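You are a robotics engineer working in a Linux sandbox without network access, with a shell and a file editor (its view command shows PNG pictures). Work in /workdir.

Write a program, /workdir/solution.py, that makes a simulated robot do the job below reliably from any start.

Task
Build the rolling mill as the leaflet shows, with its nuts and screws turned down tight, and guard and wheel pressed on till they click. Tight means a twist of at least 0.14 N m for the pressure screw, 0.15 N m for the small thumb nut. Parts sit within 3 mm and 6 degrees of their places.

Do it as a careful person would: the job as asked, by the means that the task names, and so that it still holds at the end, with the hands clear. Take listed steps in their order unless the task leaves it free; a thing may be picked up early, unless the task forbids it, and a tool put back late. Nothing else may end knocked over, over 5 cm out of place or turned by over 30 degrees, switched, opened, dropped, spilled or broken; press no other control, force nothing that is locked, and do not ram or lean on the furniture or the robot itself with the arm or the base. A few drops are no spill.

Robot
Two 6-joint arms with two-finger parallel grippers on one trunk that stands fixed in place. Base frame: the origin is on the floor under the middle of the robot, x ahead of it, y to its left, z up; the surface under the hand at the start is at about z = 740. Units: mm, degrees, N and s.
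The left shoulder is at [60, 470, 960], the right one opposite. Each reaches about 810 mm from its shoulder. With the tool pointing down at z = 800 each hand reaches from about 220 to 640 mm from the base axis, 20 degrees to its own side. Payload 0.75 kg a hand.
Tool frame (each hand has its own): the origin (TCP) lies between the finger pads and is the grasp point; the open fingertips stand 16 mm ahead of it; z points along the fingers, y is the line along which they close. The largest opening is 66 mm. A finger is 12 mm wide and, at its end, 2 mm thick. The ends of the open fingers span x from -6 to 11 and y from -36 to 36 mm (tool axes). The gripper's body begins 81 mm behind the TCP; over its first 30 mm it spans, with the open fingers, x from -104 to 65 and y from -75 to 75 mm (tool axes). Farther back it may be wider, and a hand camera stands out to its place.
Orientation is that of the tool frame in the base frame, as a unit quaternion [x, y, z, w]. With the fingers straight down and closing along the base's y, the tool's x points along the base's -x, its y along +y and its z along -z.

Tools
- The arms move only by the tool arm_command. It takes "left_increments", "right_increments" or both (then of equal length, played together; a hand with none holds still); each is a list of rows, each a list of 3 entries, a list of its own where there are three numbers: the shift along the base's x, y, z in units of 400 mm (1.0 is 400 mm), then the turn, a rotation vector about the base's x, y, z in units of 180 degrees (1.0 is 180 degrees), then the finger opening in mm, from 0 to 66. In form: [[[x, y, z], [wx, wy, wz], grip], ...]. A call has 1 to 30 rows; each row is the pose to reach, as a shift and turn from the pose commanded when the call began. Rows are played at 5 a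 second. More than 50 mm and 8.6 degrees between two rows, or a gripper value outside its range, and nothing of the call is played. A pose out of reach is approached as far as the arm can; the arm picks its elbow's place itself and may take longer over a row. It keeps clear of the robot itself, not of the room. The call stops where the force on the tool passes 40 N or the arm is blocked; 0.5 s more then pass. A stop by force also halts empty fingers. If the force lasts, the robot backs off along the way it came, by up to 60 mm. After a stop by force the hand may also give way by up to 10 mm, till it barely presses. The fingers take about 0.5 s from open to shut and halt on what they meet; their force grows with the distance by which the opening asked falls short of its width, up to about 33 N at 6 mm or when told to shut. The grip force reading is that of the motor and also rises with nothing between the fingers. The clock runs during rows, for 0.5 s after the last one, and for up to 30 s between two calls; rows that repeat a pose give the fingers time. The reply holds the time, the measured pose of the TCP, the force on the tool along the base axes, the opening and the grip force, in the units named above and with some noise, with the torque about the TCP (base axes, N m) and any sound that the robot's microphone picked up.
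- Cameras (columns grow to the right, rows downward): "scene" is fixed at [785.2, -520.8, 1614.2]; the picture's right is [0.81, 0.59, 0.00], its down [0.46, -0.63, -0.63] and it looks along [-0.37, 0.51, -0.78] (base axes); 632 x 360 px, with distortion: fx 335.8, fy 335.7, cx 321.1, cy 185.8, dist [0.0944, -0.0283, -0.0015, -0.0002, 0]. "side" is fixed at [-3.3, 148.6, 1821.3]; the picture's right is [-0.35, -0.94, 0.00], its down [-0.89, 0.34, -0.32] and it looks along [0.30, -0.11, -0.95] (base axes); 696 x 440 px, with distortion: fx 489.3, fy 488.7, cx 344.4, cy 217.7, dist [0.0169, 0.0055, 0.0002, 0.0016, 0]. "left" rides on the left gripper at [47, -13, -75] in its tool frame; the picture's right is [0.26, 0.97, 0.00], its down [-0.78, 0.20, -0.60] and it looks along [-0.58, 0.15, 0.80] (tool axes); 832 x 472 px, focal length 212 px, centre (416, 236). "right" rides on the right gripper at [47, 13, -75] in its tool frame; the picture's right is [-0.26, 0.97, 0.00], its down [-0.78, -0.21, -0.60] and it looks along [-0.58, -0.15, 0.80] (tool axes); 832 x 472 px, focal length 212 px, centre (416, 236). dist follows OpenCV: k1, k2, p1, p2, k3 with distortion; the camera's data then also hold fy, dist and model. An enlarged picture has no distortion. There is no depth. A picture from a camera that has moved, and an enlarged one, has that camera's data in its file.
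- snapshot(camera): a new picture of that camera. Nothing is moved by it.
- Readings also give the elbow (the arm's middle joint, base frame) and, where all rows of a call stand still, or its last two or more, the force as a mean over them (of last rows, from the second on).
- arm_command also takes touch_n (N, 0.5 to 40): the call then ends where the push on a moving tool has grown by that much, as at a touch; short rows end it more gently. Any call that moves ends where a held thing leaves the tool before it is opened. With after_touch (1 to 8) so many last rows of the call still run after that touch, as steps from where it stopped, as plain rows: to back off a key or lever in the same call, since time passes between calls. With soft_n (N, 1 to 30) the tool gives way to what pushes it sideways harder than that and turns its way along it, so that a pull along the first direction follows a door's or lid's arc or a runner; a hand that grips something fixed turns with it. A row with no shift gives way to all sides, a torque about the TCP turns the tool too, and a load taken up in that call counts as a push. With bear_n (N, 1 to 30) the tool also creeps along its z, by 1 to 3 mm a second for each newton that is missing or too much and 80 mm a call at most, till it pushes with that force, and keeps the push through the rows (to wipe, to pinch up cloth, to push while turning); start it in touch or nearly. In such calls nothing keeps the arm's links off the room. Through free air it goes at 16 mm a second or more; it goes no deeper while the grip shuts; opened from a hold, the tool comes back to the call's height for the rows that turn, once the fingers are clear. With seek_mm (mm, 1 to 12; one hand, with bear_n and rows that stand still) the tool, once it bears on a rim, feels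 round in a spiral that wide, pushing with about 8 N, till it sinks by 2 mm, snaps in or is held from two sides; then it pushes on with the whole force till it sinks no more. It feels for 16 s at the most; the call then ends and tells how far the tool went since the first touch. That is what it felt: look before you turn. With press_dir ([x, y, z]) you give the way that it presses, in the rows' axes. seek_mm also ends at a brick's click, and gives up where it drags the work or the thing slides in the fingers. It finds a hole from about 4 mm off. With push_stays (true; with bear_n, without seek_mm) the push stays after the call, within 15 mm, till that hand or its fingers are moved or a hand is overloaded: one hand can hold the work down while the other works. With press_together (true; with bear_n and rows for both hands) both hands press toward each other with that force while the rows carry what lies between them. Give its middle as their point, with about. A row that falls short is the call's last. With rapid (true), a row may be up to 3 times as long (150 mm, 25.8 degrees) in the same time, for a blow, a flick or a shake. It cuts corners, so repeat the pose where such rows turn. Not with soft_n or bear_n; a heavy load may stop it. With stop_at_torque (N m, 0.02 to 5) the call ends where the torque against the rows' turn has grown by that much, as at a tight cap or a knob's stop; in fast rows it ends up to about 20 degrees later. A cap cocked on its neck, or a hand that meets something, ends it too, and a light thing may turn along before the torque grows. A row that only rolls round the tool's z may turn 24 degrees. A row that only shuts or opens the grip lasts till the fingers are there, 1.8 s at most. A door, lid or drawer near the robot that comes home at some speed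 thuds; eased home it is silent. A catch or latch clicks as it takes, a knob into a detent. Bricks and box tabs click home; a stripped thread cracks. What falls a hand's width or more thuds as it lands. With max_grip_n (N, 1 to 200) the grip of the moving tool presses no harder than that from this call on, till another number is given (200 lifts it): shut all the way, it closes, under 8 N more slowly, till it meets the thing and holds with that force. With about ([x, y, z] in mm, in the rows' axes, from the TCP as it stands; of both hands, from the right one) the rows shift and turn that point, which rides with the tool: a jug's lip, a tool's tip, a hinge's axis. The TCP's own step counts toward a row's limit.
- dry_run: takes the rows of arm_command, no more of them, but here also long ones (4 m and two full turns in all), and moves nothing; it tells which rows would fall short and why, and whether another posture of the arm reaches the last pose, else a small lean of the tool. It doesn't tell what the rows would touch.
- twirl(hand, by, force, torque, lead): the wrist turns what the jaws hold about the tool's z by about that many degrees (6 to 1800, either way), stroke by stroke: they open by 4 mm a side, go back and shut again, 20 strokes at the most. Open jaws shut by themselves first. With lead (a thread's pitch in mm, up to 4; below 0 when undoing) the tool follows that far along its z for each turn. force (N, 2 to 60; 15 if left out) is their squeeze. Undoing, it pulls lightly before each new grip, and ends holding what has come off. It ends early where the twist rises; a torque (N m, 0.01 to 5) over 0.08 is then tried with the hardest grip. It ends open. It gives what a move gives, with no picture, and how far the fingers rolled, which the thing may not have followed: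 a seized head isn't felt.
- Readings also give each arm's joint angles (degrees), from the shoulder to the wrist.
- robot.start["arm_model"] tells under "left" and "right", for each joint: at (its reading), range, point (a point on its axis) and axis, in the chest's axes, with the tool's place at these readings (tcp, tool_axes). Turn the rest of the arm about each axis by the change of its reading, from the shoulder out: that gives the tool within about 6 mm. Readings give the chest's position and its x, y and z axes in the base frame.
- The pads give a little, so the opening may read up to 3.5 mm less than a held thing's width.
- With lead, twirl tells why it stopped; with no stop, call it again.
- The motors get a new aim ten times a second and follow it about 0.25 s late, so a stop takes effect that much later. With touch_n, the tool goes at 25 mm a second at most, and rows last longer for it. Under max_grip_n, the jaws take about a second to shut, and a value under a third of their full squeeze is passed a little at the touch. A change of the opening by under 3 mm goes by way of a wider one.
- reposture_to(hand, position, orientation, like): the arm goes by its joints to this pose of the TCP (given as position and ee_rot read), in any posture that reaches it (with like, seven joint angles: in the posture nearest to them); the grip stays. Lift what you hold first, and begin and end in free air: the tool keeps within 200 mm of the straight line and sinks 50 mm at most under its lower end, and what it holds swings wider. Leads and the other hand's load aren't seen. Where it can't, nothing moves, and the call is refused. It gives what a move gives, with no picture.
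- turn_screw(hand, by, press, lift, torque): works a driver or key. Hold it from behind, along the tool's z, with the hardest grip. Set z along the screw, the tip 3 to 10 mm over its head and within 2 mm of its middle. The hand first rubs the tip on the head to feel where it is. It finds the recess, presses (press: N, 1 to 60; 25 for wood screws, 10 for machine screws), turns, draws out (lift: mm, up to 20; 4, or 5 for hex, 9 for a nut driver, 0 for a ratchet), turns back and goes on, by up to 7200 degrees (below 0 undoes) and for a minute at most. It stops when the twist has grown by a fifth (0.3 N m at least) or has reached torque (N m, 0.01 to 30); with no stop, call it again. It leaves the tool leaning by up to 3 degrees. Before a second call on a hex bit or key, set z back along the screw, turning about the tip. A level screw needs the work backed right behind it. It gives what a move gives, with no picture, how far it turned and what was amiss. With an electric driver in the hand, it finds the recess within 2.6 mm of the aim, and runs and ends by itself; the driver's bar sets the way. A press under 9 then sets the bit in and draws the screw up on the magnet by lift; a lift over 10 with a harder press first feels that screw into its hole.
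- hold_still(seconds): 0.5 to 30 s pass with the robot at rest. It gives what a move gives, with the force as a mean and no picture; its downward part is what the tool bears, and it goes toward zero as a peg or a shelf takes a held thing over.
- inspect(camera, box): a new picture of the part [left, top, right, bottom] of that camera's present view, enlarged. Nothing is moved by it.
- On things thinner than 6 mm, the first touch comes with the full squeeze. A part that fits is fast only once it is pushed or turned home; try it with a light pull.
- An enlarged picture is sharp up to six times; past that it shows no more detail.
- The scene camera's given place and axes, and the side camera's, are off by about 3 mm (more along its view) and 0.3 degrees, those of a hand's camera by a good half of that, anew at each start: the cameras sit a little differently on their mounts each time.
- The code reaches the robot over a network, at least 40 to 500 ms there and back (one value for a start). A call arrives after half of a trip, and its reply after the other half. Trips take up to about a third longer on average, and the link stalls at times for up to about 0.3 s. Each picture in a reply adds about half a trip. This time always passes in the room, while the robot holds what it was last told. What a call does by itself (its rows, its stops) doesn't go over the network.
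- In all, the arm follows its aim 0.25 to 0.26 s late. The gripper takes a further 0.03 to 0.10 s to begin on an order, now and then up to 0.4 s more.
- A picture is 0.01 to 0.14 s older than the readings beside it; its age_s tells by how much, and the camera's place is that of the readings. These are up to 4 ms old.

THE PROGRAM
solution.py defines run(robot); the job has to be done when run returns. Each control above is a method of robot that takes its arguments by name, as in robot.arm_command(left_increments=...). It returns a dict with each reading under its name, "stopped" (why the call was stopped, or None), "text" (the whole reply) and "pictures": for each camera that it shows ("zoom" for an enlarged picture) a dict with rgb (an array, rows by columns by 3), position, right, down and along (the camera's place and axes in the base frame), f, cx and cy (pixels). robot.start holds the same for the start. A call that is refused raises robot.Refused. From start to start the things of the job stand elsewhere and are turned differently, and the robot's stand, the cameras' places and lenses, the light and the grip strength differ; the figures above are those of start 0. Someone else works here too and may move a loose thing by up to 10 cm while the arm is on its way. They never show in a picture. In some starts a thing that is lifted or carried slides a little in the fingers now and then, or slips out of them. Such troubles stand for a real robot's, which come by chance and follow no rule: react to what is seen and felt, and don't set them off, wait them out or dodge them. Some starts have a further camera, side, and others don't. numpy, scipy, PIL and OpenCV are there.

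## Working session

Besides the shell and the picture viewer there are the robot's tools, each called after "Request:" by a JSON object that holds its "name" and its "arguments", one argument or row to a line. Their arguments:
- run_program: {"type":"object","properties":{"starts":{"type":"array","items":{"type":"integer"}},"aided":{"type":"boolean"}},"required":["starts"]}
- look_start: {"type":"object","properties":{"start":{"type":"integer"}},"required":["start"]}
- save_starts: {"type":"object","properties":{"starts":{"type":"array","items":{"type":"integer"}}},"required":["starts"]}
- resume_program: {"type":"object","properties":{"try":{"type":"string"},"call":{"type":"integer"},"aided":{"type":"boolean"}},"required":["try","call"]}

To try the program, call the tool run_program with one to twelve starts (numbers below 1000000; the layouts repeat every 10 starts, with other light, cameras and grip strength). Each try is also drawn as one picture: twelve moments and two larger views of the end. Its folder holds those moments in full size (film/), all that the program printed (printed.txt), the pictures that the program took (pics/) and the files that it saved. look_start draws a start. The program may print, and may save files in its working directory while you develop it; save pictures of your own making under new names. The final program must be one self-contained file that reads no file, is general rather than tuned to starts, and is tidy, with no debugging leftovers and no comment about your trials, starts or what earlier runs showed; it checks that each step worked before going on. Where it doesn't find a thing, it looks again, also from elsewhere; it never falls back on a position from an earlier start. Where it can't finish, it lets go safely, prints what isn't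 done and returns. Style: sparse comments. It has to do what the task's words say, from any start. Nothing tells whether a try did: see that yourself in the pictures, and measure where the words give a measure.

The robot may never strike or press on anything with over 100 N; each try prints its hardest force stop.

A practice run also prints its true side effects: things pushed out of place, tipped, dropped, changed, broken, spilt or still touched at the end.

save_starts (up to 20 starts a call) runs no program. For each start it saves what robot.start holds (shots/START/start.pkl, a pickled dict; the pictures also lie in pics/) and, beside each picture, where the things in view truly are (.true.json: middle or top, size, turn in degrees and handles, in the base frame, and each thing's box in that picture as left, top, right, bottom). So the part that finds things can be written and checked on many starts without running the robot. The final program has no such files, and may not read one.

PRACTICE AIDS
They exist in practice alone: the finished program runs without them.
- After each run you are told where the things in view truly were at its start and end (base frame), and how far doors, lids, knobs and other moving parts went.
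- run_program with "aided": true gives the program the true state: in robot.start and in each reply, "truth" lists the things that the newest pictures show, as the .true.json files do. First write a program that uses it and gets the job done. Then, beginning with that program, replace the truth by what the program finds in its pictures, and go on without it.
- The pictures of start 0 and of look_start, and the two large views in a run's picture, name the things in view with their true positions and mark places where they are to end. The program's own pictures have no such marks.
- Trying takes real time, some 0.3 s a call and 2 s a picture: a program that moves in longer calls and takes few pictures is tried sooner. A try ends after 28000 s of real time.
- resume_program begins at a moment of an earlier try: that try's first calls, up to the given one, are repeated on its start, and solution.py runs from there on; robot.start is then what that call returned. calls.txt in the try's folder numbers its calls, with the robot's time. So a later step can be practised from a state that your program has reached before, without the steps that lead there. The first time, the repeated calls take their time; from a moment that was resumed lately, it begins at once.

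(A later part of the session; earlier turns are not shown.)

```bash
cd /workdir && cat src/14_kinds.py src/25_finding.py src/35_terrain.py src/40_scene.py
```

```text
# ---------------------------------------------------------------- kinds of parts

class Kind:
    """rests: (attitude, the yaw within which it looks different); twins: turns that change nothing."""

    def __init__(self, name, count, shape, colour, rests, twins, pinches, balance=None, steady=4):
        self.name, self.count, self.shape, self.colour = name, count, shape, colour
        self.rests, self.steady, self.twins, self.pinches = rests, steady, np.array(twins), pinches
        self.balance = shape.centre if balance is None else np.array(balance)
        self.clearest = 0.65 if 'roller' in name or name == 'wheel' else 0.85

    def attitudes(self, leaning=False):
        if leaning:
            leans = [turn(axis, 24) for axis in (X, Y, -X, -Y)]
            return np.concatenate([turn(Z, np.arange(0, 360, 15)) @ lean @ rest
                                   for rest, yaw in self.rests for lean in leans[:max(yaw // 90, 1)]])
        return np.concatenate([turn(Z, np.arange(0, yaw, 12)) @ rest for rest, yaw in self.rests])

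    def grasps(self):
        """Tool poses in the part's axes, their widths, how poor a hold each gives, and if it hides the part's foot."""
        pad, found = grid(5.5, (0, 0), (-9, 15.5), 1.8), []
        for axis, width, centres in self.pinches:
            across = np.roll(axis, 1)
            start = np.eye(4)
            start[:3, :3] = np.c_[np.cross(axis, across), axis, across]
            skin = [pad + (0, side * (width / 2 - 0.7), 0) for side in SIGNS]
            for centre, slant in itertools.product(centres, range(0, 360, 10)):
                poses = shift(centre) @ turn(axis, slant) @ start @ shift(np.outer(np.arange(-62, 4, 2.0), Z))
                touch = np.logical_and(*(self.shape.distance(apply(poses, side)) < 0 for side in skin))
                for k in touch.any(1).argmax() + np.array([2, 3, 4, 6, 9]):
                    if k >= len(poses) or touch[k].sum() < 10:
                        continue
                    lever = norm(np.cross(apply(poses[k], pad[touch[k]].mean(0)) - self.balance, axis))
                    cost = 30 / touch[k].sum() + lever * self.shape.radius / 1200
                    found += [(tool, width, cost, self.hides_foot(tool)) for tool in poses[k] @ HALF_TURNS @ shift(-PAD)
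                              if self.shape.distance(apply(tool, hand_points(width + 3))).min() > 0.3]
        return [np.array(column) for column in zip(*found)]

    def hides_foot(self, tool):
        if self not in TALL:
            return False
        foot = self.shape.points[self.shape.points[:, 2] < 1]
        return np.any([self.shape.hides(foot, eye) for eye in apply(tool, EYES)], 0).mean() > 0.85


def about(point, T):
    return shift(point) @ T @ shift(-np.array(point))


UPRIGHT, UPENDED, ON_SIDE, ON_END = np.eye(4), turn(X, 180), turn(Y, 90), turn(X, 90)
HALF_TURNS = turn(Z, [0, 180])
SPINS = np.arange(0, 360, 15)

HALF = Kind('half bearing', 4, bearing_shape(16, [16]), 'copper',
            [(UPRIGHT, 180), (UPENDED, 180), (ON_SIDE, 360), (ON_END, 360)], HALF_TURNS,
            [(X, 25, [(0, 0, 4.5), (0, 13, 8)]), (Y, 42, [(0, 0, 8)]), (Z, 16, [(0, 13, 8)])])
DOUBLE = Kind('double bearing', 2, bearing_shape(33.2, [0, 33.2]), 'brass',
              [(UPRIGHT, 180), (ON_SIDE, 180), (ON_END, 180)],
              [*HALF_TURNS, *about((0, 0, 16.6), UPENDED @ HALF_TURNS)],
              [(X, 25, [(0, 0, 16.6), (0, 13, 24), (0, -13, 24)]), (Y, 42, [(0, 0, 16.6)]),
               (Z, 33.2, [(0, 13, 16.6)])])
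LONG, SHORT = (Kind(name + ' roller', 1, shape, 'grey', [(UPRIGHT, 360)], turn(X, SPINS),
                    [(Y, 32, [(-7, 0, 0)])], (-7, 0, 0))
               for name, shape in (('long', roller_shape(73, stub=True)), ('short', roller_shape(60))))
FEED = Kind('feed table', 2, feed_shape(), 'grey',
            [(UPRIGHT, 180), (UPENDED, 180), (turn(Y, 74.9), 360), (turn(X, 59.1), 360)], HALF_TURNS,
            [(X, 43.8, [(0, y, 60.5) for y in (0, 18, 34)]), (X, 13.9, [(0, 0, 35)]), (Y, 13.9, [(0, 0, 35)])],
            (0, 0, 50), steady=2)
GUARD = Kind('guard', 1, guard_shape(), 'brass',
             [(UPRIGHT, 360), (ON_SIDE, 360), (turn(Y, -90), 360), (ON_END, 360), (turn(X, -90), 360)], [UPRIGHT],
             [(Y, 49, [(0, 0, z) for z in (90, 75, 50)]), (X, 20.4, [(0, y, z) for y in (22, -22) for z in (92, 70)])])
YOKE = Kind('yoke', 2, yoke_shape(), 'grey', [(UPRIGHT, 180), (ON_END, 360), (turn(X, 175), 180), (ON_SIDE, 360)],
            HALF_TURNS, [(X, 20, [(0, y, 7) for y in (0, 18, 34)]), (Z, 14, [(0, y, 7) for y in (22, 36)])], steady=2)
NUT = Kind('nut', 4, nut_shape(), 'brass', [(UPRIGHT, 1), (UPENDED, 1), (ON_END, 360), (turn(X, 52), 360)],
           turn(Z, SPINS), [(Y, 22.3, [(0, 0, 10)])], (0, 0, 9), steady=3)
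SCREW = Kind('pressure screw', 2, screw_shape(), 'grey', [(UPRIGHT, 1), (UPENDED, 1), (turn(X, 76.8), 360)],
             turn(Z, SPINS), [(Y, 29.4, [(0, 0, 53.6)])], (0, 0, 45), steady=3)
WHEEL = Kind('wheel', 1, wheel_shape(), 'red', [(UPRIGHT, 360), (ON_SIDE, 1), (turn(Y, -90), 1)],
             turn(X, SPINS), [(X, 12.2, [(0, 0, 30)])], (0, 0, 0), steady=0)
TALL, SNAPPING = (FEED, GUARD, SCREW), (GUARD, WHEEL)
# Turns after which a part looks nearly, but not quite, the same, and which of its axes they reverse.
LOOKALIKES = {HALF: (about((0, 0, 8), UPENDED), 2), YOKE: (about((0, 0, 7), UPENDED), 2),
              NUT: (about((0, 0, 10), UPENDED), 2), GUARD: (HALF_TURNS[1], 0), WHEEL: (HALF_TURNS[1], 0)}
KINDS = LONG, SHORT, FEED, GUARD, WHEEL, YOKE, SCREW, DOUBLE, HALF, NUT


# ---------------------------------------------------------------- telling parts apart

class Part:
    """pose is in the base frame while the part lies loose; seat, on the frame, once it is fitted.

    lead is the evidence that it lies this way round rather than as its lookalike.
    """

    def __init__(self, kind, pose, quality, view, lead=0.0):
        self.kind, self.pose, self.quality, self.lead = kind, pose, quality, lead
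        self.seat, self.examined, self.way_out = None, False, 40 * Z
        ray = self.middle - view.pose[:3, 3]
        self.spread = (0.014 * norm(ray)) ** 2 * np.eye(3) + 0.04 ** 2 * np.outer(ray, ray)
        self.view = view  # DEV

    @property
    def thing(self):
        return self.kind.shape, self.pose

    @property
    def middle(self):
        return apply(self.pose, self.kind.shape.centre)

    def correct(self, offset, spread):
        gain = self.spread @ np.linalg.inv(self.spread + spread)
        self.pose, self.spread = shift(gain @ offset) @ self.pose, self.spread - gain @ self.spread

    def ground(self):
        """Draws the estimate along its line of sight to about the table's height."""
        if self.kind not in (LONG, SHORT):
            lowest = apply(self.pose, self.kind.shape.corners)[:, 2].min()
            self.correct(Z * (TABLE + 6 - lowest), np.diag([1e6, 1e6, 36]))

    def belief(self, pose):
        """What speaks for that pose being the right way round, or against it."""
        if self.kind not in LOOKALIKES:
            return 0.0
        axis = LOOKALIKES[self.kind][1]
        along = self.pose[:3, axis] @ pose[:3, axis]
        return min(self.lead, 60) * np.sign(along) * (abs(along) > 0.7)

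    def same_as(self, other):
        gap = other.middle - self.middle
        spread = self.spread + other.spread + (self.kind.shape.radius / 8) ** 2 * np.eye(3)
        return self.kind.colour == other.kind.colour and gap @ np.linalg.solve(spread, gap) < 11


def righted(kind, fit, view, others, belief=0.0):
    """The fit or that of its lookalike, whichever has more to show for itself, and by how much."""
    if kind not in LOOKALIKES:
        return fit, np.inf
    rival = Fit(kind.shape, fit.pose @ LOOKALIKES[kind][0], [view], 2, others)
    lead = fit.evidence - rival.evidence + belief
    log('   righted', kind.name, fit.evidence - rival.evidence, belief)  # DEV
    return fit if lead >= 0 else rival, abs(lead)


def likeness(kind, fit, view, mask, others, in_sight=0.85):
    """0 to 1: the edges match, the colour fills the outline, and it stops there."""
    if not fit.score or apply(fit.pose, kind.shape.corners)[:, 2].min() < TABLE - 14:
        return 0.0
    scale = view.scale(apply(fit.pose, kind.shape.centre))
    body = view.silhouette((kind.shape, fit.pose))
    free = view.uncovered(others)
    inside = (body > 0) & free
    around = (grown(body, 3.5 * scale) > grown(body, scale)) & free
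    if not inside.any() or not around.any():
        return 0.0
    fit.info = (fit.score, mask[inside].mean(), mask[around].mean(), fit.seen)  # DEV
    return fit.score * np.sqrt(mask[inside].mean()) * (1 - mask[around].mean()) * min(fit.seen / in_sight, 1)


def blob_area(view, blob):
    return blob.sum() / view.scale(view.ground(np.argwhere(blob).mean(0)[::-1], TABLE + 15)) ** 2


def part_sized(view, blob, masks):
    if not 90 < blob_area(view, blob) < 14000 or not grown(blob, -1).any():
        return False
    return (masks['table'] | masks['wood'])[grown(blob, 4) > grown(blob, 1)].mean() > 0.25


def recognise(view, mask, blob, kinds, others):
    """The kind, fit and likeness that account best for a blob: lying flat or, failing that, leaning."""
    kinds = [kind for kind in kinds if blob_area(view, blob) > 0.25 * kind.shape.radius ** 2]
    found = []
    for leaning in (False, True):
        for kind in kinds:
            for fit in search(kind.shape, view, mask, blob, kind.attitudes(leaning), others, 3, TABLE + 5):
                share = view.silhouette((kind.shape, fit.pose))[blob].mean()
                found.append((likeness(kind, fit, view, mask, others), share ** 0.3, kind, fit))
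        quality, _, kind, fit = max(found, key=lambda f: f[0] * f[1], default=(0, 0, None, None))
        if not 0.25 < quality < 0.58:
            break
    log('  rec', leaning, [(f[2].name[:6], round(float(f[0]), 2)) for f in sorted(found, key=lambda f: -f[0] * f[1])[:5]], np.array(getattr(fit, 'info', 0)))  # DEV
    return (kind, fit, quality) if quality > 0.4 else None


def roller_kind(view, pose):
    """The two rollers differ only by the long one's end; None where that is out of sight."""
    points = apply(pose, grid((66, 84), 1, 1, 2))
    if view.sees(points).mean() < 0.6:
        return None
    columns, rows = np.round(view.project(points[view.sees(points)])).astype(int).T
    return LONG if colours(view)['grey'][rows, columns].mean() > 0.5 else SHORT


def carried_over(mask, view, zoom):
    """A mask of a whole view, as it lies in an enlarged part of it."""
    factor = zoom.f / view.f
    warp = np.c_[factor * np.eye(2), zoom.centre - factor * view.centre]
    return cv2.warpAffine(mask.astype('u1'), warp, zoom.rgb.shape[1::-1]) > 0


# ---------------------------------------------------------------- room to move

CORNER, EXTENT = np.array([100, -800]), np.array([852, 1600])
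CELL = 4
CELLS = np.dstack(np.mgrid[:EXTENT[0]:CELL, :EXTENT[1]:CELL]) + CORNER + CELL / 2


def footprint(canvas, points, value, cell=1):
    cells = np.round(((points[:, :2] - CORNER) / cell)[:, ::-1] * 8).astype('i4')
    cv2.fillConvexPoly(canvas, cv2.convexHull(cells), float(value), shift=3)


def sample(chart, points):
    """What a chart of the table, of any fineness, holds under the points."""
    cells = (points[..., :2] - CORNER + 0.5) * (len(chart) / EXTENT[0])
    cells = np.clip(cells, 0, np.array(chart.shape) - 1).astype('i4')
    return chart[cells[..., 0], cells[..., 1]]


class Terrain:
    """The height of whatever stands on the table, a cell to the mm."""

    def __init__(self, backdrop, things):
        heights = np.full(EXTENT, TABLE, 'f4')
        heights[:PLATFORM[0] - CORNER[0] - 12] = PLATFORM[1] - 12
        for shape, T in things:
            for solid, faces in zip(shape.solids, np.split(shape.faces @ inv(T), shape.starts[1:])):
                solid, roof = apply(T, solid), faces[faces[:, 2] > 0.05]
                low = np.clip(solid[:, :2].min(0) - CORNER, 0, EXTENT - 1).astype(int)
                high = np.clip(solid[:, :2].max(0) - CORNER + 2, 1, EXTENT).astype(int)
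                patch, covered = heights[low[0]:high[0], low[1]:high[1]], np.zeros(high - low, 'u1')
                footprint(covered, solid[:, :2] - low, 1)
                cells = np.nonzero(covered)
                tops = -((np.transpose(cells) + low + CORNER) @ roof[:, :2].T + roof[:, 3]) / roof[:, 2]
                patch[cells] = np.maximum(patch[cells], np.clip(tops.min(1), solid[:, 2].mean(), solid[:, 2].max()))
        self.maps = {0: np.maximum(heights, backdrop.repeat(CELL, 0).repeat(CELL, 1))}

    def height(self, points, margin):
        if margin not in self.maps:
            disc = cv2.getStructuringElement(cv2.MORPH_ELLIPSE if margin < 8 else cv2.MORPH_RECT,
                                             (2 * margin + 1,) * 2)
            self.maps[margin] = cv2.dilate(self.maps[0], disc)
        return sample(self.maps[margin], points)

    def room(self, poses, points, margin):
        """How far the points, carried by each pose, stay above all that is within margin of them."""
        points = apply(poses.astype('f4'), points.astype('f4'))
        return (points[..., 2] - self.height(points, margin)).min(-1)


def charted(views, masks, z):
    """For each cell of the table, the share of the views of it in which it lies in the mask."""
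    points = np.dstack([CELLS, np.full(CELLS.shape[:2], z)])
    votes, weights = np.zeros((2, *CELLS.shape[:2]))
    for view, mask in zip(views, masks):
        pixels = view.project(points).astype('f4')
        mask, seen = (cv2.remap(m.astype('u1'), pixels, None, cv2.INTER_NEAREST)
                      for m in (mask, view.uncovered(margin=4)))
        weight = seen * (300 / norm(points - view.pose[:3, 3], axis=2)) ** 4
        votes, weights = votes + weight * mask, weights + weight
    return votes / (weights + 0.01)

# ---------------------------------------------------------------- the scene

FRAME_SPOTS = (480, 30), (400, 30), (580, 30), (480, 180), (480, -120)


class Scene:
    """Where things are, and how the arms truly stand."""

    def __init__(self, robot):
        self.robot = robot
        self.arms = [Arm(robot, 'left'), Arm(robot, 'right')]
        self.frames, self.sightings = [], []
        self.parts, self.boards, self.overviews = [], [], []
        self.traces, self.decoys = [], []
        far = (CELLS[..., 0] > 660) & (abs(CELLS[..., 1] - 75) < 325)
        self.backdrop = (TABLE + np.where(far, 260, 145 * (CELLS[..., 0] > 200))).astype('f4')
        self.inland, self.busy, self.unsure = None, None, False

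    @property
    def frame(self):
        return self.frames[-1]

    def things(self, but=(), boards=True):
        things = [(FRAME, self.frame)] if self.frames and FRAME not in but else []
        return things + self.boards * boards + [
            (part.kind.shape, part.pose if part.seat is None else self.frame @ part.seat)
            for part in self.parts if part not in but]

    def terrain(self, but=()):
        return Terrain(self.backdrop, self.things(but))

    def travel(self, arm, T, load=(), terrain=None, opening=None, rest=1):
        """Rises, crosses at the lowest height that is clear, and comes down to T."""
        terrain = terrain or self.terrain()
        if self.busy is not arm:
            self.park(self.busy)
            self.busy = arm
        points = np.r_[hand_points(max(arm.gap, opening or 0)), np.reshape(load, (-1, 3))]
        arm.bound_for = T
        least = TABLE + (75 + 20 * len(arm.mishaps)) * (norm(T[:2, 3] - arm.goal[:2, 3]) > 120)
        for z in np.arange(min(arm.goal[2, 3], T[2, 3]), TABLE + 360, 12):
            A, B = arm.raised(arm.goal, z), arm.raised(T, z)
            across = arm.fk(np.linspace(arm.joints(A), arm.joints(B), 30) + arm.errors[:6])
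            if terrain.room(across, points, 14).min() > 16 and apply(across, points)[..., 2].min() > least:
                break
        path = [arm.straight(arm.goal, A, 25), arm.sweep(A, B), arm.straight(B, T, 25)]
        arm.grip, arm.trim = arm.grip if opening is None else opening, np.zeros(6)
        if not arm.play(np.concatenate(path), rest):
            raise Trouble(f'the {arm.name} arm met something on its way')
        if rest > 2:
            arm.settle()

    def park(self, arm):
        if arm:
            self.busy = arm
            self.travel(arm, shift(250, -500 * arm.sign, TABLE + 250) @ DOWN, rest=0)
            self.busy = None

    def look(self, arm, point, distance, wrist=None, unlike=()):
        """Brings the point into view: with the least motion, the wrist as given, or unlike some earlier rays."""
        terrain, poses = self.terrain(), arm.viewpoints(point, distance)
        joints = arm.joints(poses)
        cost = arm.strain(poses) + norm(joints - arm.want, axis=1) / 30
        if wrist is not None:
            cost += norm(joints[:, (3, 5)] - wrist, axis=1) / 8
        for ray in unlike:
            cost += np.maximum(35 - angle(point - apply(poses, arm.given_mount[:3, 3]), ray), 0) / 3
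        for k in np.argsort(cost)[:300]:
            if cost[k] < np.inf and terrain.room(poses[k], hand_points(OPEN), 14) > 20:
                self.travel(arm, poses[k], terrain=terrain, opening=OPEN, rest=3)
                return True
        return False

    def note(self, view, fit):
        """Adds a sighting of the frame and fits the arms' errors and the frame's place to all."""
        to_camera = np.kron(np.eye(2), view.pose[:3, :3].T)
        spread = np.linalg.inv(to_camera @ fit.weight @ to_camera.T + 1e-4 * np.eye(6))
        weight = np.linalg.cholesky(np.linalg.inv(spread + np.diag([0.05] * 3 + [0.2] * 3) ** 2)).T
        self.sightings.append((self.arms.index(view.arm), len(self.frames) - 1, view.joints,
                               inv(view.pose) @ fit.pose, weight))
        self.adjust()
        log('note', view.arm.name, fit.score, fit.seen, 'miss', self.miss, 'err', view.arm.errors, 'frame', self.frame[:2, 3], heading(self.frame))  # DEV

    def adjust(self):
        which, stand, joints, seen, weights = map(np.array, zip(*self.sightings))
        likely = np.tile([1.5, 0.4, 0.6, 3, 1.5, 2.5] + [0.2] * 3 + [1.5] * 3, 2)

        def frames(x):
            return shift(np.c_[x[24::3], x[25::3], np.full(len(self.frames), TABLE)]) @ turn(Z, x[26::3])

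        def misses(x):
            cameras = np.zeros((len(which), 4, 4))
            for k, arm in enumerate(self.arms):
                cameras[which == k] = arm.true_poses(joints[which == k], x[12 * k:12 * k + 12])[1]
            steps = step_between(inv(cameras) @ frames(x)[stand], seen, FRAME.centre)
            weighed = (weights @ steps[..., None])[..., 0]
            weighed /= np.sqrt(1 + (weighed ** 2).mean(1, keepdims=True) / 4) ** 0.75
            return np.r_[weighed.ravel(), x[:24] / likely, (x - start)[24:] / 1000]

        start = np.concatenate([arm.errors for arm in self.arms]
                               + [(T[0, 3], T[1, 3], heading(T)) for T in self.frames])
        x = least_squares(misses, start, max_nfev=12).x
        self.arms[0].errors, self.arms[1].errors, self.frames = x[:12], x[12:24], list(frames(x))
        self.miss = misses(x)[:6 * len(which)].reshape(-1, 6).std(1).round(1)[-12:]  # DEV

    def find_frame(self, arm, spots, moved=True):
        """Looks for the frame round each spot in turn, knowing nothing of how it stands."""
        for spot in spots:
            if not self.look(arm, np.r_[spot, TABLE + 50], 380):
                continue
            view = arm.snapshot()
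            for blob in blobs(blue(view), 900)[:2]:
                middle = view.ground(np.argwhere(blob).mean(0)[::-1], TABLE + 35)
                if not 250 < middle[0] < 750 or abs(middle[1]) > 350 or not self.look(arm, middle, 370):
                    continue
                view = arm.zoom(arm.pixels(middle + grid(100, 100, (-35, 100), 300)))
                mask = blue(view)
                fits = [fit for blob in blobs(mask, 3000)[:1] for fit in
                        search(FRAME, view, mask, blob, turn(Z, np.arange(0, 360, 5)), keep=3)]
                fits += [Fit(FRAME, fit.pose @ turn(Z, 180), [view], 8) for fit in fits]
                log('find', [round(float(f.score), 2) for f in fits])  # DEV
                best = max(fits, key=lambda fit: fit.score, default=None)
                if best and best.score > 0.4:
                    if moved:
                        self.frames.append(best.pose)
                    self.note(view, best)
                    self.unsure = False
                    return
                break
        raise Trouble('the frame was not found')

    def refind_frame(self, arm):
        """Measures the frame after it has been moved, from where the hand is if it can."""
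        view = arm.snapshot()
        fit = Fit(FRAME, self.frame, [view], 10, self.things(but=[FRAME], boards=False), ON_TABLE)
        log('  refind', fit.score, fit.seen, step_between(self.frame, fit.pose), fit.pose[:2, 3], heading(fit.pose))  # DEV
        if fit.score < 0.6:
            return self.find_frame(arm, [self.frame[:2, 3], *FRAME_SPOTS])
        self.note(view, fit)
        self.unsure = False

    def calibrate(self, arm):
        for distance, wrist in ((300, (-40, 80)), (220, (35, 130)), (280, (40, -20)),
                                (200, (-30, -90)), (330, (0, -130))):
            if self.look(arm, apply(self.frame, (0, 0, 55)), distance, wrist):
                view = arm.close_up(FRAME, self.frame, 10)
                fit = Fit(FRAME, self.frame, [view], 8)
                if fit.score > 0.35:
                    self.note(view, fit)
```

```bash
cd /workdir && cat src/42_survey.py src/50_plan.py src/90_run.py mains/m7.py src/dev.py
```

```text
    def spot(self, view, within=520):
        """Identifies whatever has a part's colour in a whole view and is not yet accounted for."""
        ground = view.ground(np.dstack(np.mgrid[:472, :832][::-1]), TABLE + 10)
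        near = (ground[..., 0] > 200) & (norm(ground - view.pose[:3, 3], axis=2) < within)
        masks = colours(view)
        for colour in ('red', 'grey', 'dark', 'brass', 'copper'):
            kinds = [SCREW, YOKE] if colour == 'dark' else [k for k in KINDS if k.colour == colour]
            tried = np.zeros(near.shape, bool)
            for _ in range(12):
                open_to = near & ~tried & view.uncovered(self.sure_things(), 3)
                blob = next((b for b in blobs(masks[colour] & open_to, 12) if part_sized(view, b, masks)), None)
                if blob is None:
                    break
                pixels, place = np.argwhere(blob)[:, ::-1], ground[blob].mean(0)
                tried |= blob
                if not self.missing() and any(norm(place - at) < 25 for shade, at in self.decoys if shade == colour):
                    continue
                slack = 14 * view.scale(place)
                zoom = view.arm.zoom(np.r_[pixels - slack, pixels + slack])
                part = self.identify(zoom, colour, carried_over(grown(blob, 1), view, zoom), kinds)
                log('  spot', colour, place, part and (part.kind.name, part.quality, part.middle))  # DEV
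                if part:
                    tried = tried & ~blob | (view.silhouette(part.thing) > 0)
                    self.enter(part)
                else:
                    self.decoys.append((colour, place))

    def sure_things(self):
        return self.things(but=[part for part in self.parts if part.quality < 0.58], boards=False)

    def identify(self, view, colour, region, kinds):
        others, mask = self.sure_things(), colours(view)[colour]
        blob = (mask > 0) & region & view.uncovered(others)
        found = recognise(view, mask, blob, kinds, others) if blob.sum() > 50 else None
        if found is None:
            return None
        kind, fit, quality = found
        if view.silhouette((kind.shape, fit.pose))[blob].mean() < 0.1:
            return None
        if kind in (LONG, SHORT):
            kind = roller_kind(view.arm.close_up(LONG.shape, fit.pose), fit.pose)
        if kind is None or quality < 0.5 and kind not in self.missing():
            return None
        fit, lead = righted(kind, fit, view, others)
        return Part(kind, fit.pose, quality, view, lead)

    def enter(self, part):
        """Adds a sighting to the parts, as a new one or as a second view of a known one."""
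        rivals = [other for other in self.parts if other.seat is None and other.same_as(part)]
        if not rivals:
            part.ground()
        best = max(rivals + [part], key=lambda p: p.quality + p.examined)
        for other in rivals + [part]:
            if other is not best and other.kind is best.kind and not best.examined:
                best.correct(other.middle - best.middle, other.spread)
                best.lead += other.belief(best.pose)
        if best.lead < 0:
            best.pose, best.lead = best.pose @ LOOKALIKES[best.kind][0], -best.lead
        self.parts = [other for other in self.parts if other not in rivals] + [best]

    def missing(self):
        """The kinds of which some parts are not found."""
        return [kind for kind in KINDS
                if sum(p.kind is kind and p.quality > 0.47 for p in self.parts) < kind.count]

    def weed(self):
        """Keeps the likeliest parts of each kind."""
        self.parts = [part for kind in KINDS for part in
                      sorted((p for p in self.parts if p.kind is kind), key=lambda p: -p.quality)[:kind.count]]

    def lose(self, part):
        log('lost', part.kind.name, part.middle)  # DEV
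        self.parts.remove(part)
        self.traces.append(part.middle)

    def overview(self, arm, x, y, pitch, yaw=0):
        T = shift(x, -y * arm.sign, TABLE + 255) @ turn(Z, yaw * arm.sign) @ turn(Y, -pitch) @ DOWN
        if arm.strain(T) == np.inf:
            return
        self.travel(arm, T, opening=OPEN, rest=2)
        view = arm.snapshot()
        if arm.table_hue is None:
            arm.table_hue = table_hue(view)
        self.overviews.append(view)
        self.spot(view)

    def survey(self):
        for arm in self.arms[::-1]:
            for x, pitch in ((400, 0), (255, 0), (490, 14), (500, 32)):
                self.overview(arm, x, 270, pitch)
        self.chart()
        self.seek()
        self.chart()

    def seek(self, kinds=KINDS):
        """Looks from more and more places until the parts of those kinds are accounted for."""
        places = [(400, 270, 0), (255, 270, 0), (470, 270, 14), (480, 270, 32), (330, 90, 5, 40),
                  (440, 110, 25, 40), (270, 470, 0), (440, 470, 8), (540, 450, 25), (250, 90, 0, 40),
                  (380, 300, 10, 60), (380, 300, 10, -60)]
        for place, arm in itertools.product(places[4:] + places[:4], self.arms):
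            if not set(kinds) & set(self.missing()):
                return
            self.overview(arm, *place)

    def track(self):
        """Looks, from several sides, round the places where parts have gone astray."""
        while self.traces:
            point, unlike = np.r_[self.traces.pop()[:2], TABLE + 15], []
            arms = sorted(self.arms, key=lambda arm: norm(point - arm.shoulder) - 150 * (arm is self.busy))
            for arm, distance in zip(np.repeat(arms, (3, 2)), (260, 230, 300, 260, 230)):
                if self.missing() and self.look(arm, point, distance, unlike=unlike):
                    view = arm.snapshot()
                    unlike.append(point - view.pose[:3, 3])
                    self.update(view, 480)

    def chart(self):
        """Works out the boards' places, the table's extent, and what else stands on it."""
        self.weed()
        masks = [colours(view) for view in self.overviews]
        wood = charted(self.overviews, [m['wood'] for m in masks], TABLE + 8) > 0.3
        outlines = [cv2.minAreaRect(CELLS[blob].astype('f4')) for blob in blobs(grown(grown(wood, -2), 2), 1200)[:3]]
        poses = [shift(*centre, TABLE) @ turn(Z, slant + k * 90) for centre, _, slant in outlines for k in range(4)]
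        self.boards = []
        for shape, kind, holder in zip(BOARDS, (LONG, WHEEL), ((35, 5, 33), (90, -92, 56))):
            for part in [part for part in self.parts if part.kind is kind][:bool(poses)]:
                T = min(poses, key=lambda T: norm(apply(T, holder) - part.middle))
                views = sorted(self.overviews, key=lambda v: -v.edges(shape, T)[3] * v.scale(T[:3, 3]))
                fit = Fit(shape, T, views[:1], 14, self.things(boards=False), prior=ON_TABLE)
                log('board', fit.score, fit.seen, step_between(T, fit.pose), fit.pose[:3, 3], heading(fit.pose))  # DEV
                self.boards.append((shape, levelled(fit.pose)))
        bare = [grown(grown(m['table'], -1), 1) | ~view.uncovered(self.things(), 3)
                for view, m in zip(self.overviews, masks)]
        clear = blobs(grown(grown(charted(self.overviews, bare, TABLE) > 0.45, -2), 2), 1)[0]
        top = np.zeros(clear.shape, 'u1')
        footprint(top, CELLS[clear], 1, CELL)
        self.inland = CELL * cv2.distanceTransform(grown(top, 1), cv2.DIST_L2, 5)
        unknown = grown(grown((top.cumsum(0) > 3) & ~clear, -7), 7)
        rise = np.zeros(unknown.shape, 'f4')
        for k in range(1, len(rise)):
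            rise[k] = unknown[k] * np.clip(rise[k - 1] + 1.8 * CELL, 15, 260)
        self.backdrop = TABLE + rise

    def floor(self, points):
        """The height of the table, or of a board, under each point."""
        heights = np.full(points.shape[:-1], TABLE)
        for shape, T in self.boards:
            heights[(abs((points[..., :2] - T[:2, 3]) @ T[:2, :2]) < shape.solids[0].max(0)[:2]).all(-1)] += 8.6
        return heights

    def bedded(self, part):
        """A part's pose without the few mm by which it seems to float or to sink into its floor."""
        corners = apply(part.pose, part.kind.shape.corners)
        gap = (corners[:, 2] - self.floor(corners)).min()
        return shift(0, 0, -gap if abs(gap) < 6 else 0) @ part.pose

    def examine(self, arm, part, reach=12, least=0.33):
        """Measures a loose part anew from where the hand is; False if it is not there."""
        kind, others = part.kind, self.things(but=[part], boards=False)
        view = arm.close_up(kind.shape, part.pose, reach)
        fit = Fit(kind.shape, part.pose, [view], reach / 2, others)
        if FRAME.distance(apply(inv(self.frame), part.middle)) < 30 and part.middle[2] > TABLE + 55:
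            quality = 0.8 * fit.score * (fit.seen > 0.2)
        else:
            mask, outline = colours(view)[kind.colour], view.silhouette(part.thing)
            blob = (grown(outline, reach * view.scale(part.middle) / 3) & mask & view.uncovered(others)) > 0
            if blob.sum() < 50:
                return False
            lowest = apply(part.pose, kind.shape.corners)[:, 2].min()
            fits = search(kind.shape, view, mask, blob, [placed(part.pose, 0)], others, 1, lowest) + [fit]
            quality, fit = max(((likeness(kind, fit, view, mask, others), fit) for fit in fits), key=first)
            again = recognise(view, mask, blob, [kind], others) if quality < 0.58 else None
            if again and again[2] > 1.1 * quality:
                _, fit, quality = again
        log('  examine', kind.name, quality, np.array(getattr(fit, 'info', 0)), step_between(part.pose, fit.pose, kind.shape.centre))  # DEV
        if quality < least:
            show(view, [(kind.shape, fit.pose)], others)  # DEV
            return False
        fit, part.lead = righted(kind, fit, view, others, part.belief(fit.pose))
        part.pose, part.spread = fit.pose, Part(kind, fit.pose, quality, view).spread
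        part.quality, part.examined = max(quality, 0.6), True
        show(view, [part.thing], others)  # DEV
        return True

    def make_sure(self, arm, part):
        """Looks at a part from other sides while it is in doubt which way round it lies."""
        unlike = [part.middle - arm.camera[:3, 3]]
        while part.kind in LOOKALIKES and part.lead < 10 + part.kind.shape.radius / 3 and len(unlike) < 3:
            if not self.look(arm, part.middle, 130 + part.kind.shape.radius, unlike=unlike):
                break
            unlike.append(part.middle - arm.camera[:3, 3])
            self.examine(arm, part, least=0.45)
        return len(unlike) == 1

    def update(self, view, within):
        """Takes in what has gone from the nearer part of a whole view, and what has come into it."""
        masks = colours(view)
        for part in [p for p in self.parts if p.seat is None and norm(p.middle - view.pose[:3, 3]) < within]:
            corners = apply(part.pose, part.kind.shape.corners)
            if view.sees(corners, self.things(but=[part], boards=False)).mean() > 0.9:
                body = view.silhouette(part.thing)
                if masks[part.kind.colour][grown(body, 7 * view.scale(part.middle)) > 0].sum() < 0.12 * body.sum():
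                    self.lose(part)
        self.spot(view, within)

    def review(self, arm, target):
        """Measures anew what stands close to a part that is about to be grasped."""
        for part in [p for p in self.parts if p is not target and p.seat is None]:
            corners = apply(part.pose, part.kind.shape.corners)
            close = target.kind.shape.distance(apply(inv(target.pose), corners)).min() < 30
            if close and arm.sees(corners).mean() > 0.7:
                self.examine(arm, part, least=0.5)
        self.update(arm.snapshot(), 260)

    def sight_frame(self, arm, focus, reach=6):
        """The frame's pose as this hand's camera has it, with most weight on the given points of it."""
        others = self.things(but=[FRAME], boards=False)
        views = [arm.snapshot(), arm.zoom(arm.pixels(apply(self.frame, focus)))]
        fit = Fit(FRAME, self.frame, views[:1], reach, others, ON_TABLE)
        fit = Fit(FRAME, fit.pose, views, 1.5, others, ON_TABLE)
        log('  frame', fit.score, fit.seen, step_between(self.frame, fit.pose, np.mean(focus, 0)))  # DEV
        [show(view, [(FRAME, fit.pose)], others) for view in views]  # DEV
        self.unsure = fit.score < 0.55
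        if fit.score < 0.35:
            raise Trouble('the frame is not where it was')
        if fit.score > 0.65 and norm(step_between(self.frame, fit.pose)[2:5]) > 4:
            self.frames.append(levelled(fit.pose))
        return fit.pose


def levelled(T):
    return shift(*T[:2, 3], TABLE) @ turn(Z, heading(T))


def table_hue(view):
    ground = view.ground(np.dstack(np.mgrid[:472, :832][::-1]), TABLE)
    shades = hues(view, 1)[view.uncovered(margin=4) & (abs(ground[..., :2] - (480, 0)) < (140, 560)).all(2)]
    return np.median(shades[(shades[:, 0] < 0.03) & (shades[:, 1] > -0.12)], 0)


def blue(view):
    red, green, blue = np.moveaxis(np.log(cv2.GaussianBlur(view.rgb, (0, 0), 1.0) + 6.0), -1, 0)
    return ((blue - red > 0.3) & (blue - green > 0.12)).astype('f4')


# ---------------------------------------------------------------- planning

class Seat:
    """A part's place on the frame. It goes in along way: over travel, the last entry of it guided.

    It may be let go early by so much; a thread stops it that far short.
    """

    def __init__(self, kind, pose, travel, entry, early=0, thread=0, way=-Z):
        self.kind, self.pose, self.way = kind, pose, way
        self.travel, self.entry, self.early, self.thread = travel, entry, early, thread

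    def short(self, distance):
        return shift(-self.way * distance) @ self.pose


CHEEKS = 45.5, -45.5
STEPS = [[Seat(HALF, shift(x, 0, 44), 70, 70, early=18) for x in CHEEKS],
         [Seat(LONG, shift(0, 0, 60), 71, 14)],
         [Seat(DOUBLE, shift(x, 0, 60), 54, 54, early=12) for x in CHEEKS],
         [Seat(SHORT, shift(0, 0, 93.2), 38, 14)],
         [Seat(HALF, shift(x, 0, 109.2) @ UPENDED, 21, 21, early=12) for x in CHEEKS],
         [Seat(FEED, shift(0, 58 * side, 16), 20, 20) for side in SIGNS],
         [Seat(GUARD, shift(-70.6, 0, 16), 96, 10)],
         [Seat(YOKE, shift(x, 0, 114), 27, 27, early=8) for x in CHEEKS],
         [Seat(NUT, shift(x, 34 * side, 128), 13, 13, thread=6.5) for x in CHEEKS for side in SIGNS],
         [Seat(SCREW, shift(x, 0, 109.2), 22.3, 22.3, thread=8) for x in CHEEKS],
         [Seat(WHEEL, shift(83, 0, 60), 15, 15, way=-X)]]
SEATS = sum(STEPS, [])

# Tool poses in the wheel's axes with the edges of the fingertips, that far apart, on the hub's face.
HUB_GAP = 16.5
HUB_PUSHES = np.concatenate([shift(7.5, 0, 0) @ turn(X, np.arange(-60, 61, 15)) @ turn(Y, slant) @ DOWN
                             @ turn(Z, spin) @ shift(-edge, 0, -16)
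                             for slant in (45, 55, 65) for spin, edge in ((0, 10), (180, -2.5))])

# Where a nut or screw stands between the pads while it is turned, in the tool's axes.
AXLE = np.array([3.0, 0, 11])
TRANSFER = 7.0
# How much wider than the part the jaws open, the margin that they then keep sideways and below, and the cost.
LEEWAYS = (12, 4, 2, 0.0), (8, 2, 1.3, 1.5), (5, 1, 0.9, 4.0), (4, 0, -2.5, 12.0)


def wind_grips(kind):
    """Tool poses in the axes of a nut or screw for turning it."""
    return shift(kind.pinches[0][2][0]) @ DOWN @ turn(Z, SPINS) @ shift(-AXLE)


def crowding(terrain, tools, width, leeways):
    """The cost of what stands round each tool pose, and how far the jaws may open there."""
    cost, opening, left = np.full(len(tools), np.inf), np.zeros(len(tools)), np.arange(len(tools))
    left = left[terrain.room(tools, BODY_POINTS, 4 * leeways[-1][1] + 1) > leeways[-1][2] + 3]
    tight = 2.0 * (terrain.room(tools[left], BODY_POINTS, 12) < 10)
    for spare, margin, below, price in leeways[::-1]:
        gap = min(width + spare, OPEN)
        fits = terrain.room(tools[left], finger_skin(gap), margin) > below
        left, tight = left[fits], tight[fits]
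        cost[left], opening[left] = price + tight, gap
    return cost, opening


class Holds:
    """For each grasp of a part at some pose: what it costs an arm, and the best of its twin tool poses.

    With a load, its own grasp is the only one, and may use up the reserves that planning keeps.
    Askew, the hand comes turned by that much, and the part follows as the jaws shut.
    """

    def __init__(self, arm, kind, pose, terrain, back=40 * Z, early=0, every=1, near=None, load=None, askew=0):
        grasps, widths = (column[::every] for column in kind.grasps[:2])
        if load:
            grasps, widths = inv(load.hold)[None], np.array([load.width])
        tools = pose @ kind.twins[:, None] @ grasps
        cost = np.where(tools[..., 2, 2] < (0.1 if load else -0.1), np.maximum(tools[..., 2, 2] + 0.6, 0) * 6, np.inf)
        for T in arm.mishaps:
            cost += 3 * (alike(tools, T) & (norm(tools[..., :2, 3] - T[:2, 3], axis=-1) < 50))
        if askew:
            tools = placed(turn(Z, askew) @ tools, apply(tools, PAD)) @ shift(-PAD)
            cost += np.where(abs(tools[..., 2, 1]) < 0.25, 3 + abs(askew) / 5, np.inf)
            widths = np.minimum(widths + 20, OPEN - 5)
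        if near is not None:
            cost[~alike(tools, near)] = np.inf
        for offset in (0 * back, back):
            able = cost < np.inf
            cost[able] += arm.strain(shift(offset) @ tools[able], 0 if load else 4) / 2
        if len(cost) > 8 and not load:
            cost[cost > np.sort(cost, 0)[7]] = np.inf
        if askew:
            able = np.nonzero(cost < np.inf)
            fingers = (inv(pose) @ tools[able] @ shift(np.outer(side * (widths[able[1]] + 5) / 2, Y)) for side in SIGNS)
            near, far = (kind.shape.distance(apply(T, FINGER_POINTS[:150] * (1, side, 1))).min(1)
                         for side, T in zip(SIGNS, fingers))
            tools[able] = tools[able] @ shift(np.outer((far - near) / 2, Y))
            cost[able] += np.where(near + far > 4, 0, np.inf)
        room, opening, short = np.full(cost.shape, np.inf), np.zeros(cost.shape), np.zeros(cost.shape)
        for width, distance in itertools.product(np.unique(widths), np.linspace(0, early, early // 3 + 1)):
            able = np.nonzero((cost < np.inf) & (widths == width) & (room > distance / 4))
            price, gap = crowding(terrain, shift(unit(back) * distance) @ tools[able], width, LEEWAYS[:3 + bool(load)])
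            better = price + distance / 4 < room[able]
            at = tuple(index[better] for index in able)
            room[at], opening[at], short[at] = price[better] + distance / 4, gap[better], distance
        best = np.argmin(cost + room, 0), np.arange(len(grasps))
        self.twin, self.askew = kind.twins[best[0]], askew
        self.cost, self.tool, self.opening, self.early = (cost + room)[best], tools[best], opening[best], short[best]


def pickings(arm, kind, pose, terrain, **options):
    """The holds to pick a part up with: square on, unless those are poor."""
    holds = [Holds(arm, kind, pose, terrain, **options)]
    if holds[0].cost.min() > 7 and norm(pose[:3, 3] - arm.shoulder) < 860:
        holds += [Holds(arm, kind, pose, terrain, askew=askew, **options) for askew in (12, -12, 21, -21, 30, -30, 40, -40)]
    return min(holds, key=lambda holds: holds.cost.min())


class Planner:
    def __init__(self, scene):
        self.scene = scene

    def at_seat(self, arm, seat, terrain, frame=None, every=1, load=None):
        frame = self.scene.frame if frame is None else frame
        back = -frame[:3, :3] @ seat.way * (seat.travel - seat.thread + 20)
        holds = Holds(arm, seat.kind, frame @ seat.short(seat.thread), terrain, back, seat.early, every, load=load)
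        if not load:
            holds.cost += 4 * seat.kind.grasps[3][::every] + 5 * bool(seat.thread) * (1 + holds.tool[:, 2, 2])
        return holds

    def free_spots(self, radius, terrain, keep_clear, depth):
        """Places on level ground with room for that radius, spread over what the arms reach."""
        points = CELLS[::3, ::3].reshape(-1, 2)
        floors = self.scene.floor(points[:, None] + circle((0, 0, 0), Z, radius + 4, 8)[:, :2])
        room = np.array([terrain.height(points, radius + margin) < floors[:, 0] + height
                         for margin, height in ((4, 1), (10, 1), (25, 20), (45, 50), (75, 90))])
        able = (room[0] & (np.ptp(floors, axis=1) == 0) & (abs(points[:, 1]) < 500)
                & (sample(self.scene.inland, points) > radius + 20))
        if keep_clear is not None:
            able &= KDTree(keep_clear[:, :2]).query(points)[0] > radius + 25
            able &= Delaunay(keep_clear[keep_clear[:, 2] < TABLE + 1, :2]).find_simplex(points) < 0
        reach = np.transpose([norm(points - arm.shoulder[:2], axis=1) for arm in self.scene.arms])
        base = np.where(able, abs(reach - 450).min(1) / 100 - 2 * room.sum(0) + (floors[:, 0] > TABLE), np.inf)
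        spots = []
        for wish in ((520, 520), (470, 630), (630, 470), (545, 620), (620, 545), (440, 1100), (1100, 440)) * depth:
            cost = base + (np.maximum(reach - wish, 0) ** 2).sum(1) / 900
            if cost.min() < np.inf:
                spots.append(np.r_[points[cost.argmin()], floors[cost.argmin(), 0]])
                base[norm(points - spots[-1][:2], axis=1) < 28] = np.inf
        return spots

    def stops(self, kind, terrain, keep_clear=None, depth=1, rests=None):
        """Poses in which a part can be set down on its way."""
        shape, stops = kind.shape, []
        for rest, yaws in rests or kind.rests[:kind.steady]:
            corners = apply(resting(shape, rest, (0, 0), 0), shape.corners)
            foot = corners[corners[:, 2] < (40 if keep_clear is None else np.inf), :2]
            stops += [resting(shape, turn(Z, yaw) @ rest, spot, spot[2])
                      for spot in self.free_spots(int(norm(foot, axis=1).max()), terrain, keep_clear, depth)
                      for yaw in range(0, yaws, 30)]
        return [T for T in stops if terrain.room(T, shape.points[::5], 4) > -1]

    def route(self, part, seat, keep_clear=None, frame=None):
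        """The cost of taking a part to its seat, the arm for the first leg, and where that leg ends.

        With some points to keep clear, the first leg ends on the table and away from them.
        """
        kind, arms, terrain = part.kind, self.scene.arms, self.scene.terrain([part])
        pose, poor = self.scene.bedded(part), kind.grasps[2]
        site = (terrain, None) if frame is None else (Terrain(self.scene.backdrop, []), frame)
        routes = [(np.inf, None, None)]
        if keep_clear is None:
            routes += [(np.min(pickings(arm, kind, pose, terrain).cost + poor + self.at_seat(arm, seat, *site).cost),
                        arm, seat) for arm in arms]
        every = len(poor) // 350 * 2 + 1
        for depth, enough in ((1, TRANSFER + 4), (4, 4 * TRANSFER + 4)):
            if min(routes, key=first)[0] < enough:
                break
            start = np.array([pickings(arm, kind, pose, terrain, every=every).cost + poor[::every] for arm in arms])
            end = np.array([self.at_seat(arm, seat, *site, every).cost + poor[::every] for arm in arms])
            stops = self.stops(kind, terrain, keep_clear, depth) if start.min() < np.inf else []
            if stops:
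                halts = np.array([[Holds(arm, kind, T, terrain, every=every).cost for arm in arms] for T in stops])
                to_go = (halts + end).min((1, 2)) + TRANSFER
                onward = (halts + to_go[:, None, None]).min(0) + poor[::every]
                to_go = np.minimum(to_go, (halts + onward).min((1, 2)) + TRANSFER)
                totals = (halts + start).min(2) + np.minimum(to_go, np.inf if keep_clear is None else 50)[:, None]
                stop, arm = np.unravel_index(totals.argmin(), totals.shape)
                routes.append((totals.min(), arms[arm], stops[stop]))
        return min(routes, key=first)


def run(robot):
    fitter, left = Fitter(robot), list(SEATS)
    try:
        fitter.persist(fitter.get_bearings)
        with contextlib.suppress(Trouble):
            fitter.persist(fitter.bring_frame_near)
        while left:
            fitter.persist(fitter.fit, left[0])
            del left[0]
        print('The rolling mill is built.')
    except Trouble as trouble:
        print(f'Stopped: {trouble}. Not done:', ', '.join(seat.kind.name for seat in left))
    with contextlib.suppress(Trouble):
        fitter.leave()


def run(robot):
    f=Fitter(Counting(robot)); sc=f.scene
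    def go():
        f.persist(f.get_bearings); log('missing',[k.name for k in sc.missing()],[(p.kind.name[:5],p.middle.round().tolist(),round(float(p.quality),2),round(float(min(p.lead,999)))) for p in sc.parts])
        save_state(f,'surveyed')
        try: f.persist(f.bring_frame_near)
        except Trouble as t: log('FAILED haul',t)
        save_state(f,'hauled'); fails=0
        for i,seat in enumerate(SEATS):
            try: f.persist(f.fit,seat); log('DONE',i,seat.kind.name,max(a.reply['clock'] for a in sc.arms))
            except Trouble as t:
                log('FAILED',i,seat.kind.name,t); print('FAILED',i,t); fails+=1; save_state(f,f'failed{i}')
                if fails>1 or i<6: break
                f.recover()
        f.leave(); print('END',len(f.fitted),fails)
    guarded(go)
import pickle, time
np.set_printoptions(linewidth=200, suppress=True, precision=2)
_LOG, TRACE, _F = [], [], []
def log(*a):
    if not _LOG: _LOG.append(open('log.txt', 'w'))
    print(*[f'{x:.2f}' if isinstance(x, (float, np.floating)) else re.sub(r'\s+', ' ', str(x)) for x in a], file=_LOG[0], flush=True)
def trace(arm, what, n):
    TRACE.append((arm.name, arm.reply['clock'], n, arm.q.copy(), arm.aim.copy(), arm.want.copy(), arm.slack.copy(), arm.force, arm.gap))
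    if 'out of reach' in arm.reply['text']: log('SHORT', arm.name, arm.reply['clock'], arm.reply['text'].split('out of reach')[1][:200])
    for line in arm.reply['text'].split('\n'):
        if re.search('^heard', line, re.I): log('SOUND', arm.reply['clock'], line[:200])
    if arm.reply['stopped']: log('STOP', arm.name, arm.reply['clock'], arm.reply['stopped'], arm.force)
def keep(name, thing):
    pickle.dump(thing, open(name + '.pkl', 'wb'))

_SHOWN = [0]
def show(view, things, others=()):
    im = ((view.rgb[:, :, ::-1] / 255.) ** .75 * 255).astype('u1').copy()
    for (sh, T), colour in zip(things, ((0, 255, 0), (255, 0, 255), (0, 255, 255)) * 9):
        for x, y in view.edges(sh, T, [o for o in others if o[1] is not T])[1]: cv2.circle(im, (int(x * 16), int(y * 16)), 13, colour, -1, cv2.LINE_AA, 4)
    _SHOWN[0] += 1; cv2.imwrite(f'o{_SHOWN[0]:03d}.jpg', im, [1, 88]); log(f'    [o{_SHOWN[0]:03d}]')

def save_state(f, name):
    sc = f.scene
    keep(name, dict(arms=[{k: v for k, v in a.__dict__.items() if k not in ('robot', 'reply')} for a in sc.arms], frames=sc.frames, sightings=sc.sightings,
                    parts=[(KINDS.index(p.kind), p.pose, p.quality, p.seat, p.spread) for p in sc.parts], leads=[p.lead for p in sc.parts], boards=[(BOARDS.index(s), T) for s, T in sc.boards],
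                    ncalls=getattr(f.robot, 'ncalls', 0), backdrop=sc.backdrop, inland=sc.inland, busy=sc.busy and sc.arms.index(sc.busy), decoys=sc.decoys,
                    fitted=[(SEATS.index(s), sc.parts.index(p)) for s, p in f.fitted.items()]))
    log('SAVED', name, 'clock', max(a.reply['clock'] for a in sc.arms), 'call', getattr(f.robot, 'ncalls', None))
def load_state(robot, path):
    import types
    s = pickle.load(open(path, 'rb')); real = robot.start; robot.ncalls = s.get('ncalls', 0)
    f = Fitter(types.SimpleNamespace(start=pickle.load(open('/workdir/shots/0/start.pkl', 'rb')))); sc = f.scene; f.robot = sc.robot = robot
    for a, d in zip(sc.arms, s['arms']):
        a.__dict__.update(d); a.robot = robot; a.adrift = True
        if real and 'clock' in real: a.reply = real
    sc.frames, sc.sightings, sc.backdrop, sc.inland = s['frames'], s['sightings'], s['backdrop'], s['inland']
    sc.boards = [(BOARDS[k], T) for k, T in s['boards']]; sc.busy = None if s['busy'] is None else sc.arms[s['busy']]
    sc.decoys = s.get('decoys', [])
    for k, T, q, seat, spread in s['parts']:
        p = Part(KINDS[k], T, q, types.SimpleNamespace(pose=shift(400, 0, 1050))); p.seat, p.spread = seat, spread; p.quality = 2 if seat is not None else q; sc.parts.append(p)
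    for p, lead in zip(sc.parts, s.get('leads', [])): p.lead = lead
    f.fitted = {SEATS[i]: sc.parts[j] for i, j in s.get('fitted', [])}
    return f
class Counting:
    """counts the calls, so that a saved state names the call to resume from"""
    def __init__(self, robot): self._r, self.ncalls, self.start, self.Refused = robot, 0, robot.start, robot.Refused
    def __getattr__(self, name):
        def call(**k):
            self.ncalls += 1
            return getattr(self._r, name)(**k)
        return call
def guarded(fn):
    import traceback
    try: fn()
    except Exception:
        log('EXC', ' | '.join(l.strip() for l in traceback.format_exc().splitlines()[-7:] if '^^' not in l and '~~' not in l)); print(traceback.format_exc()[-200:])
    keep('trace', TRACE)
    for f in _F: save_state(f, 'end')
```

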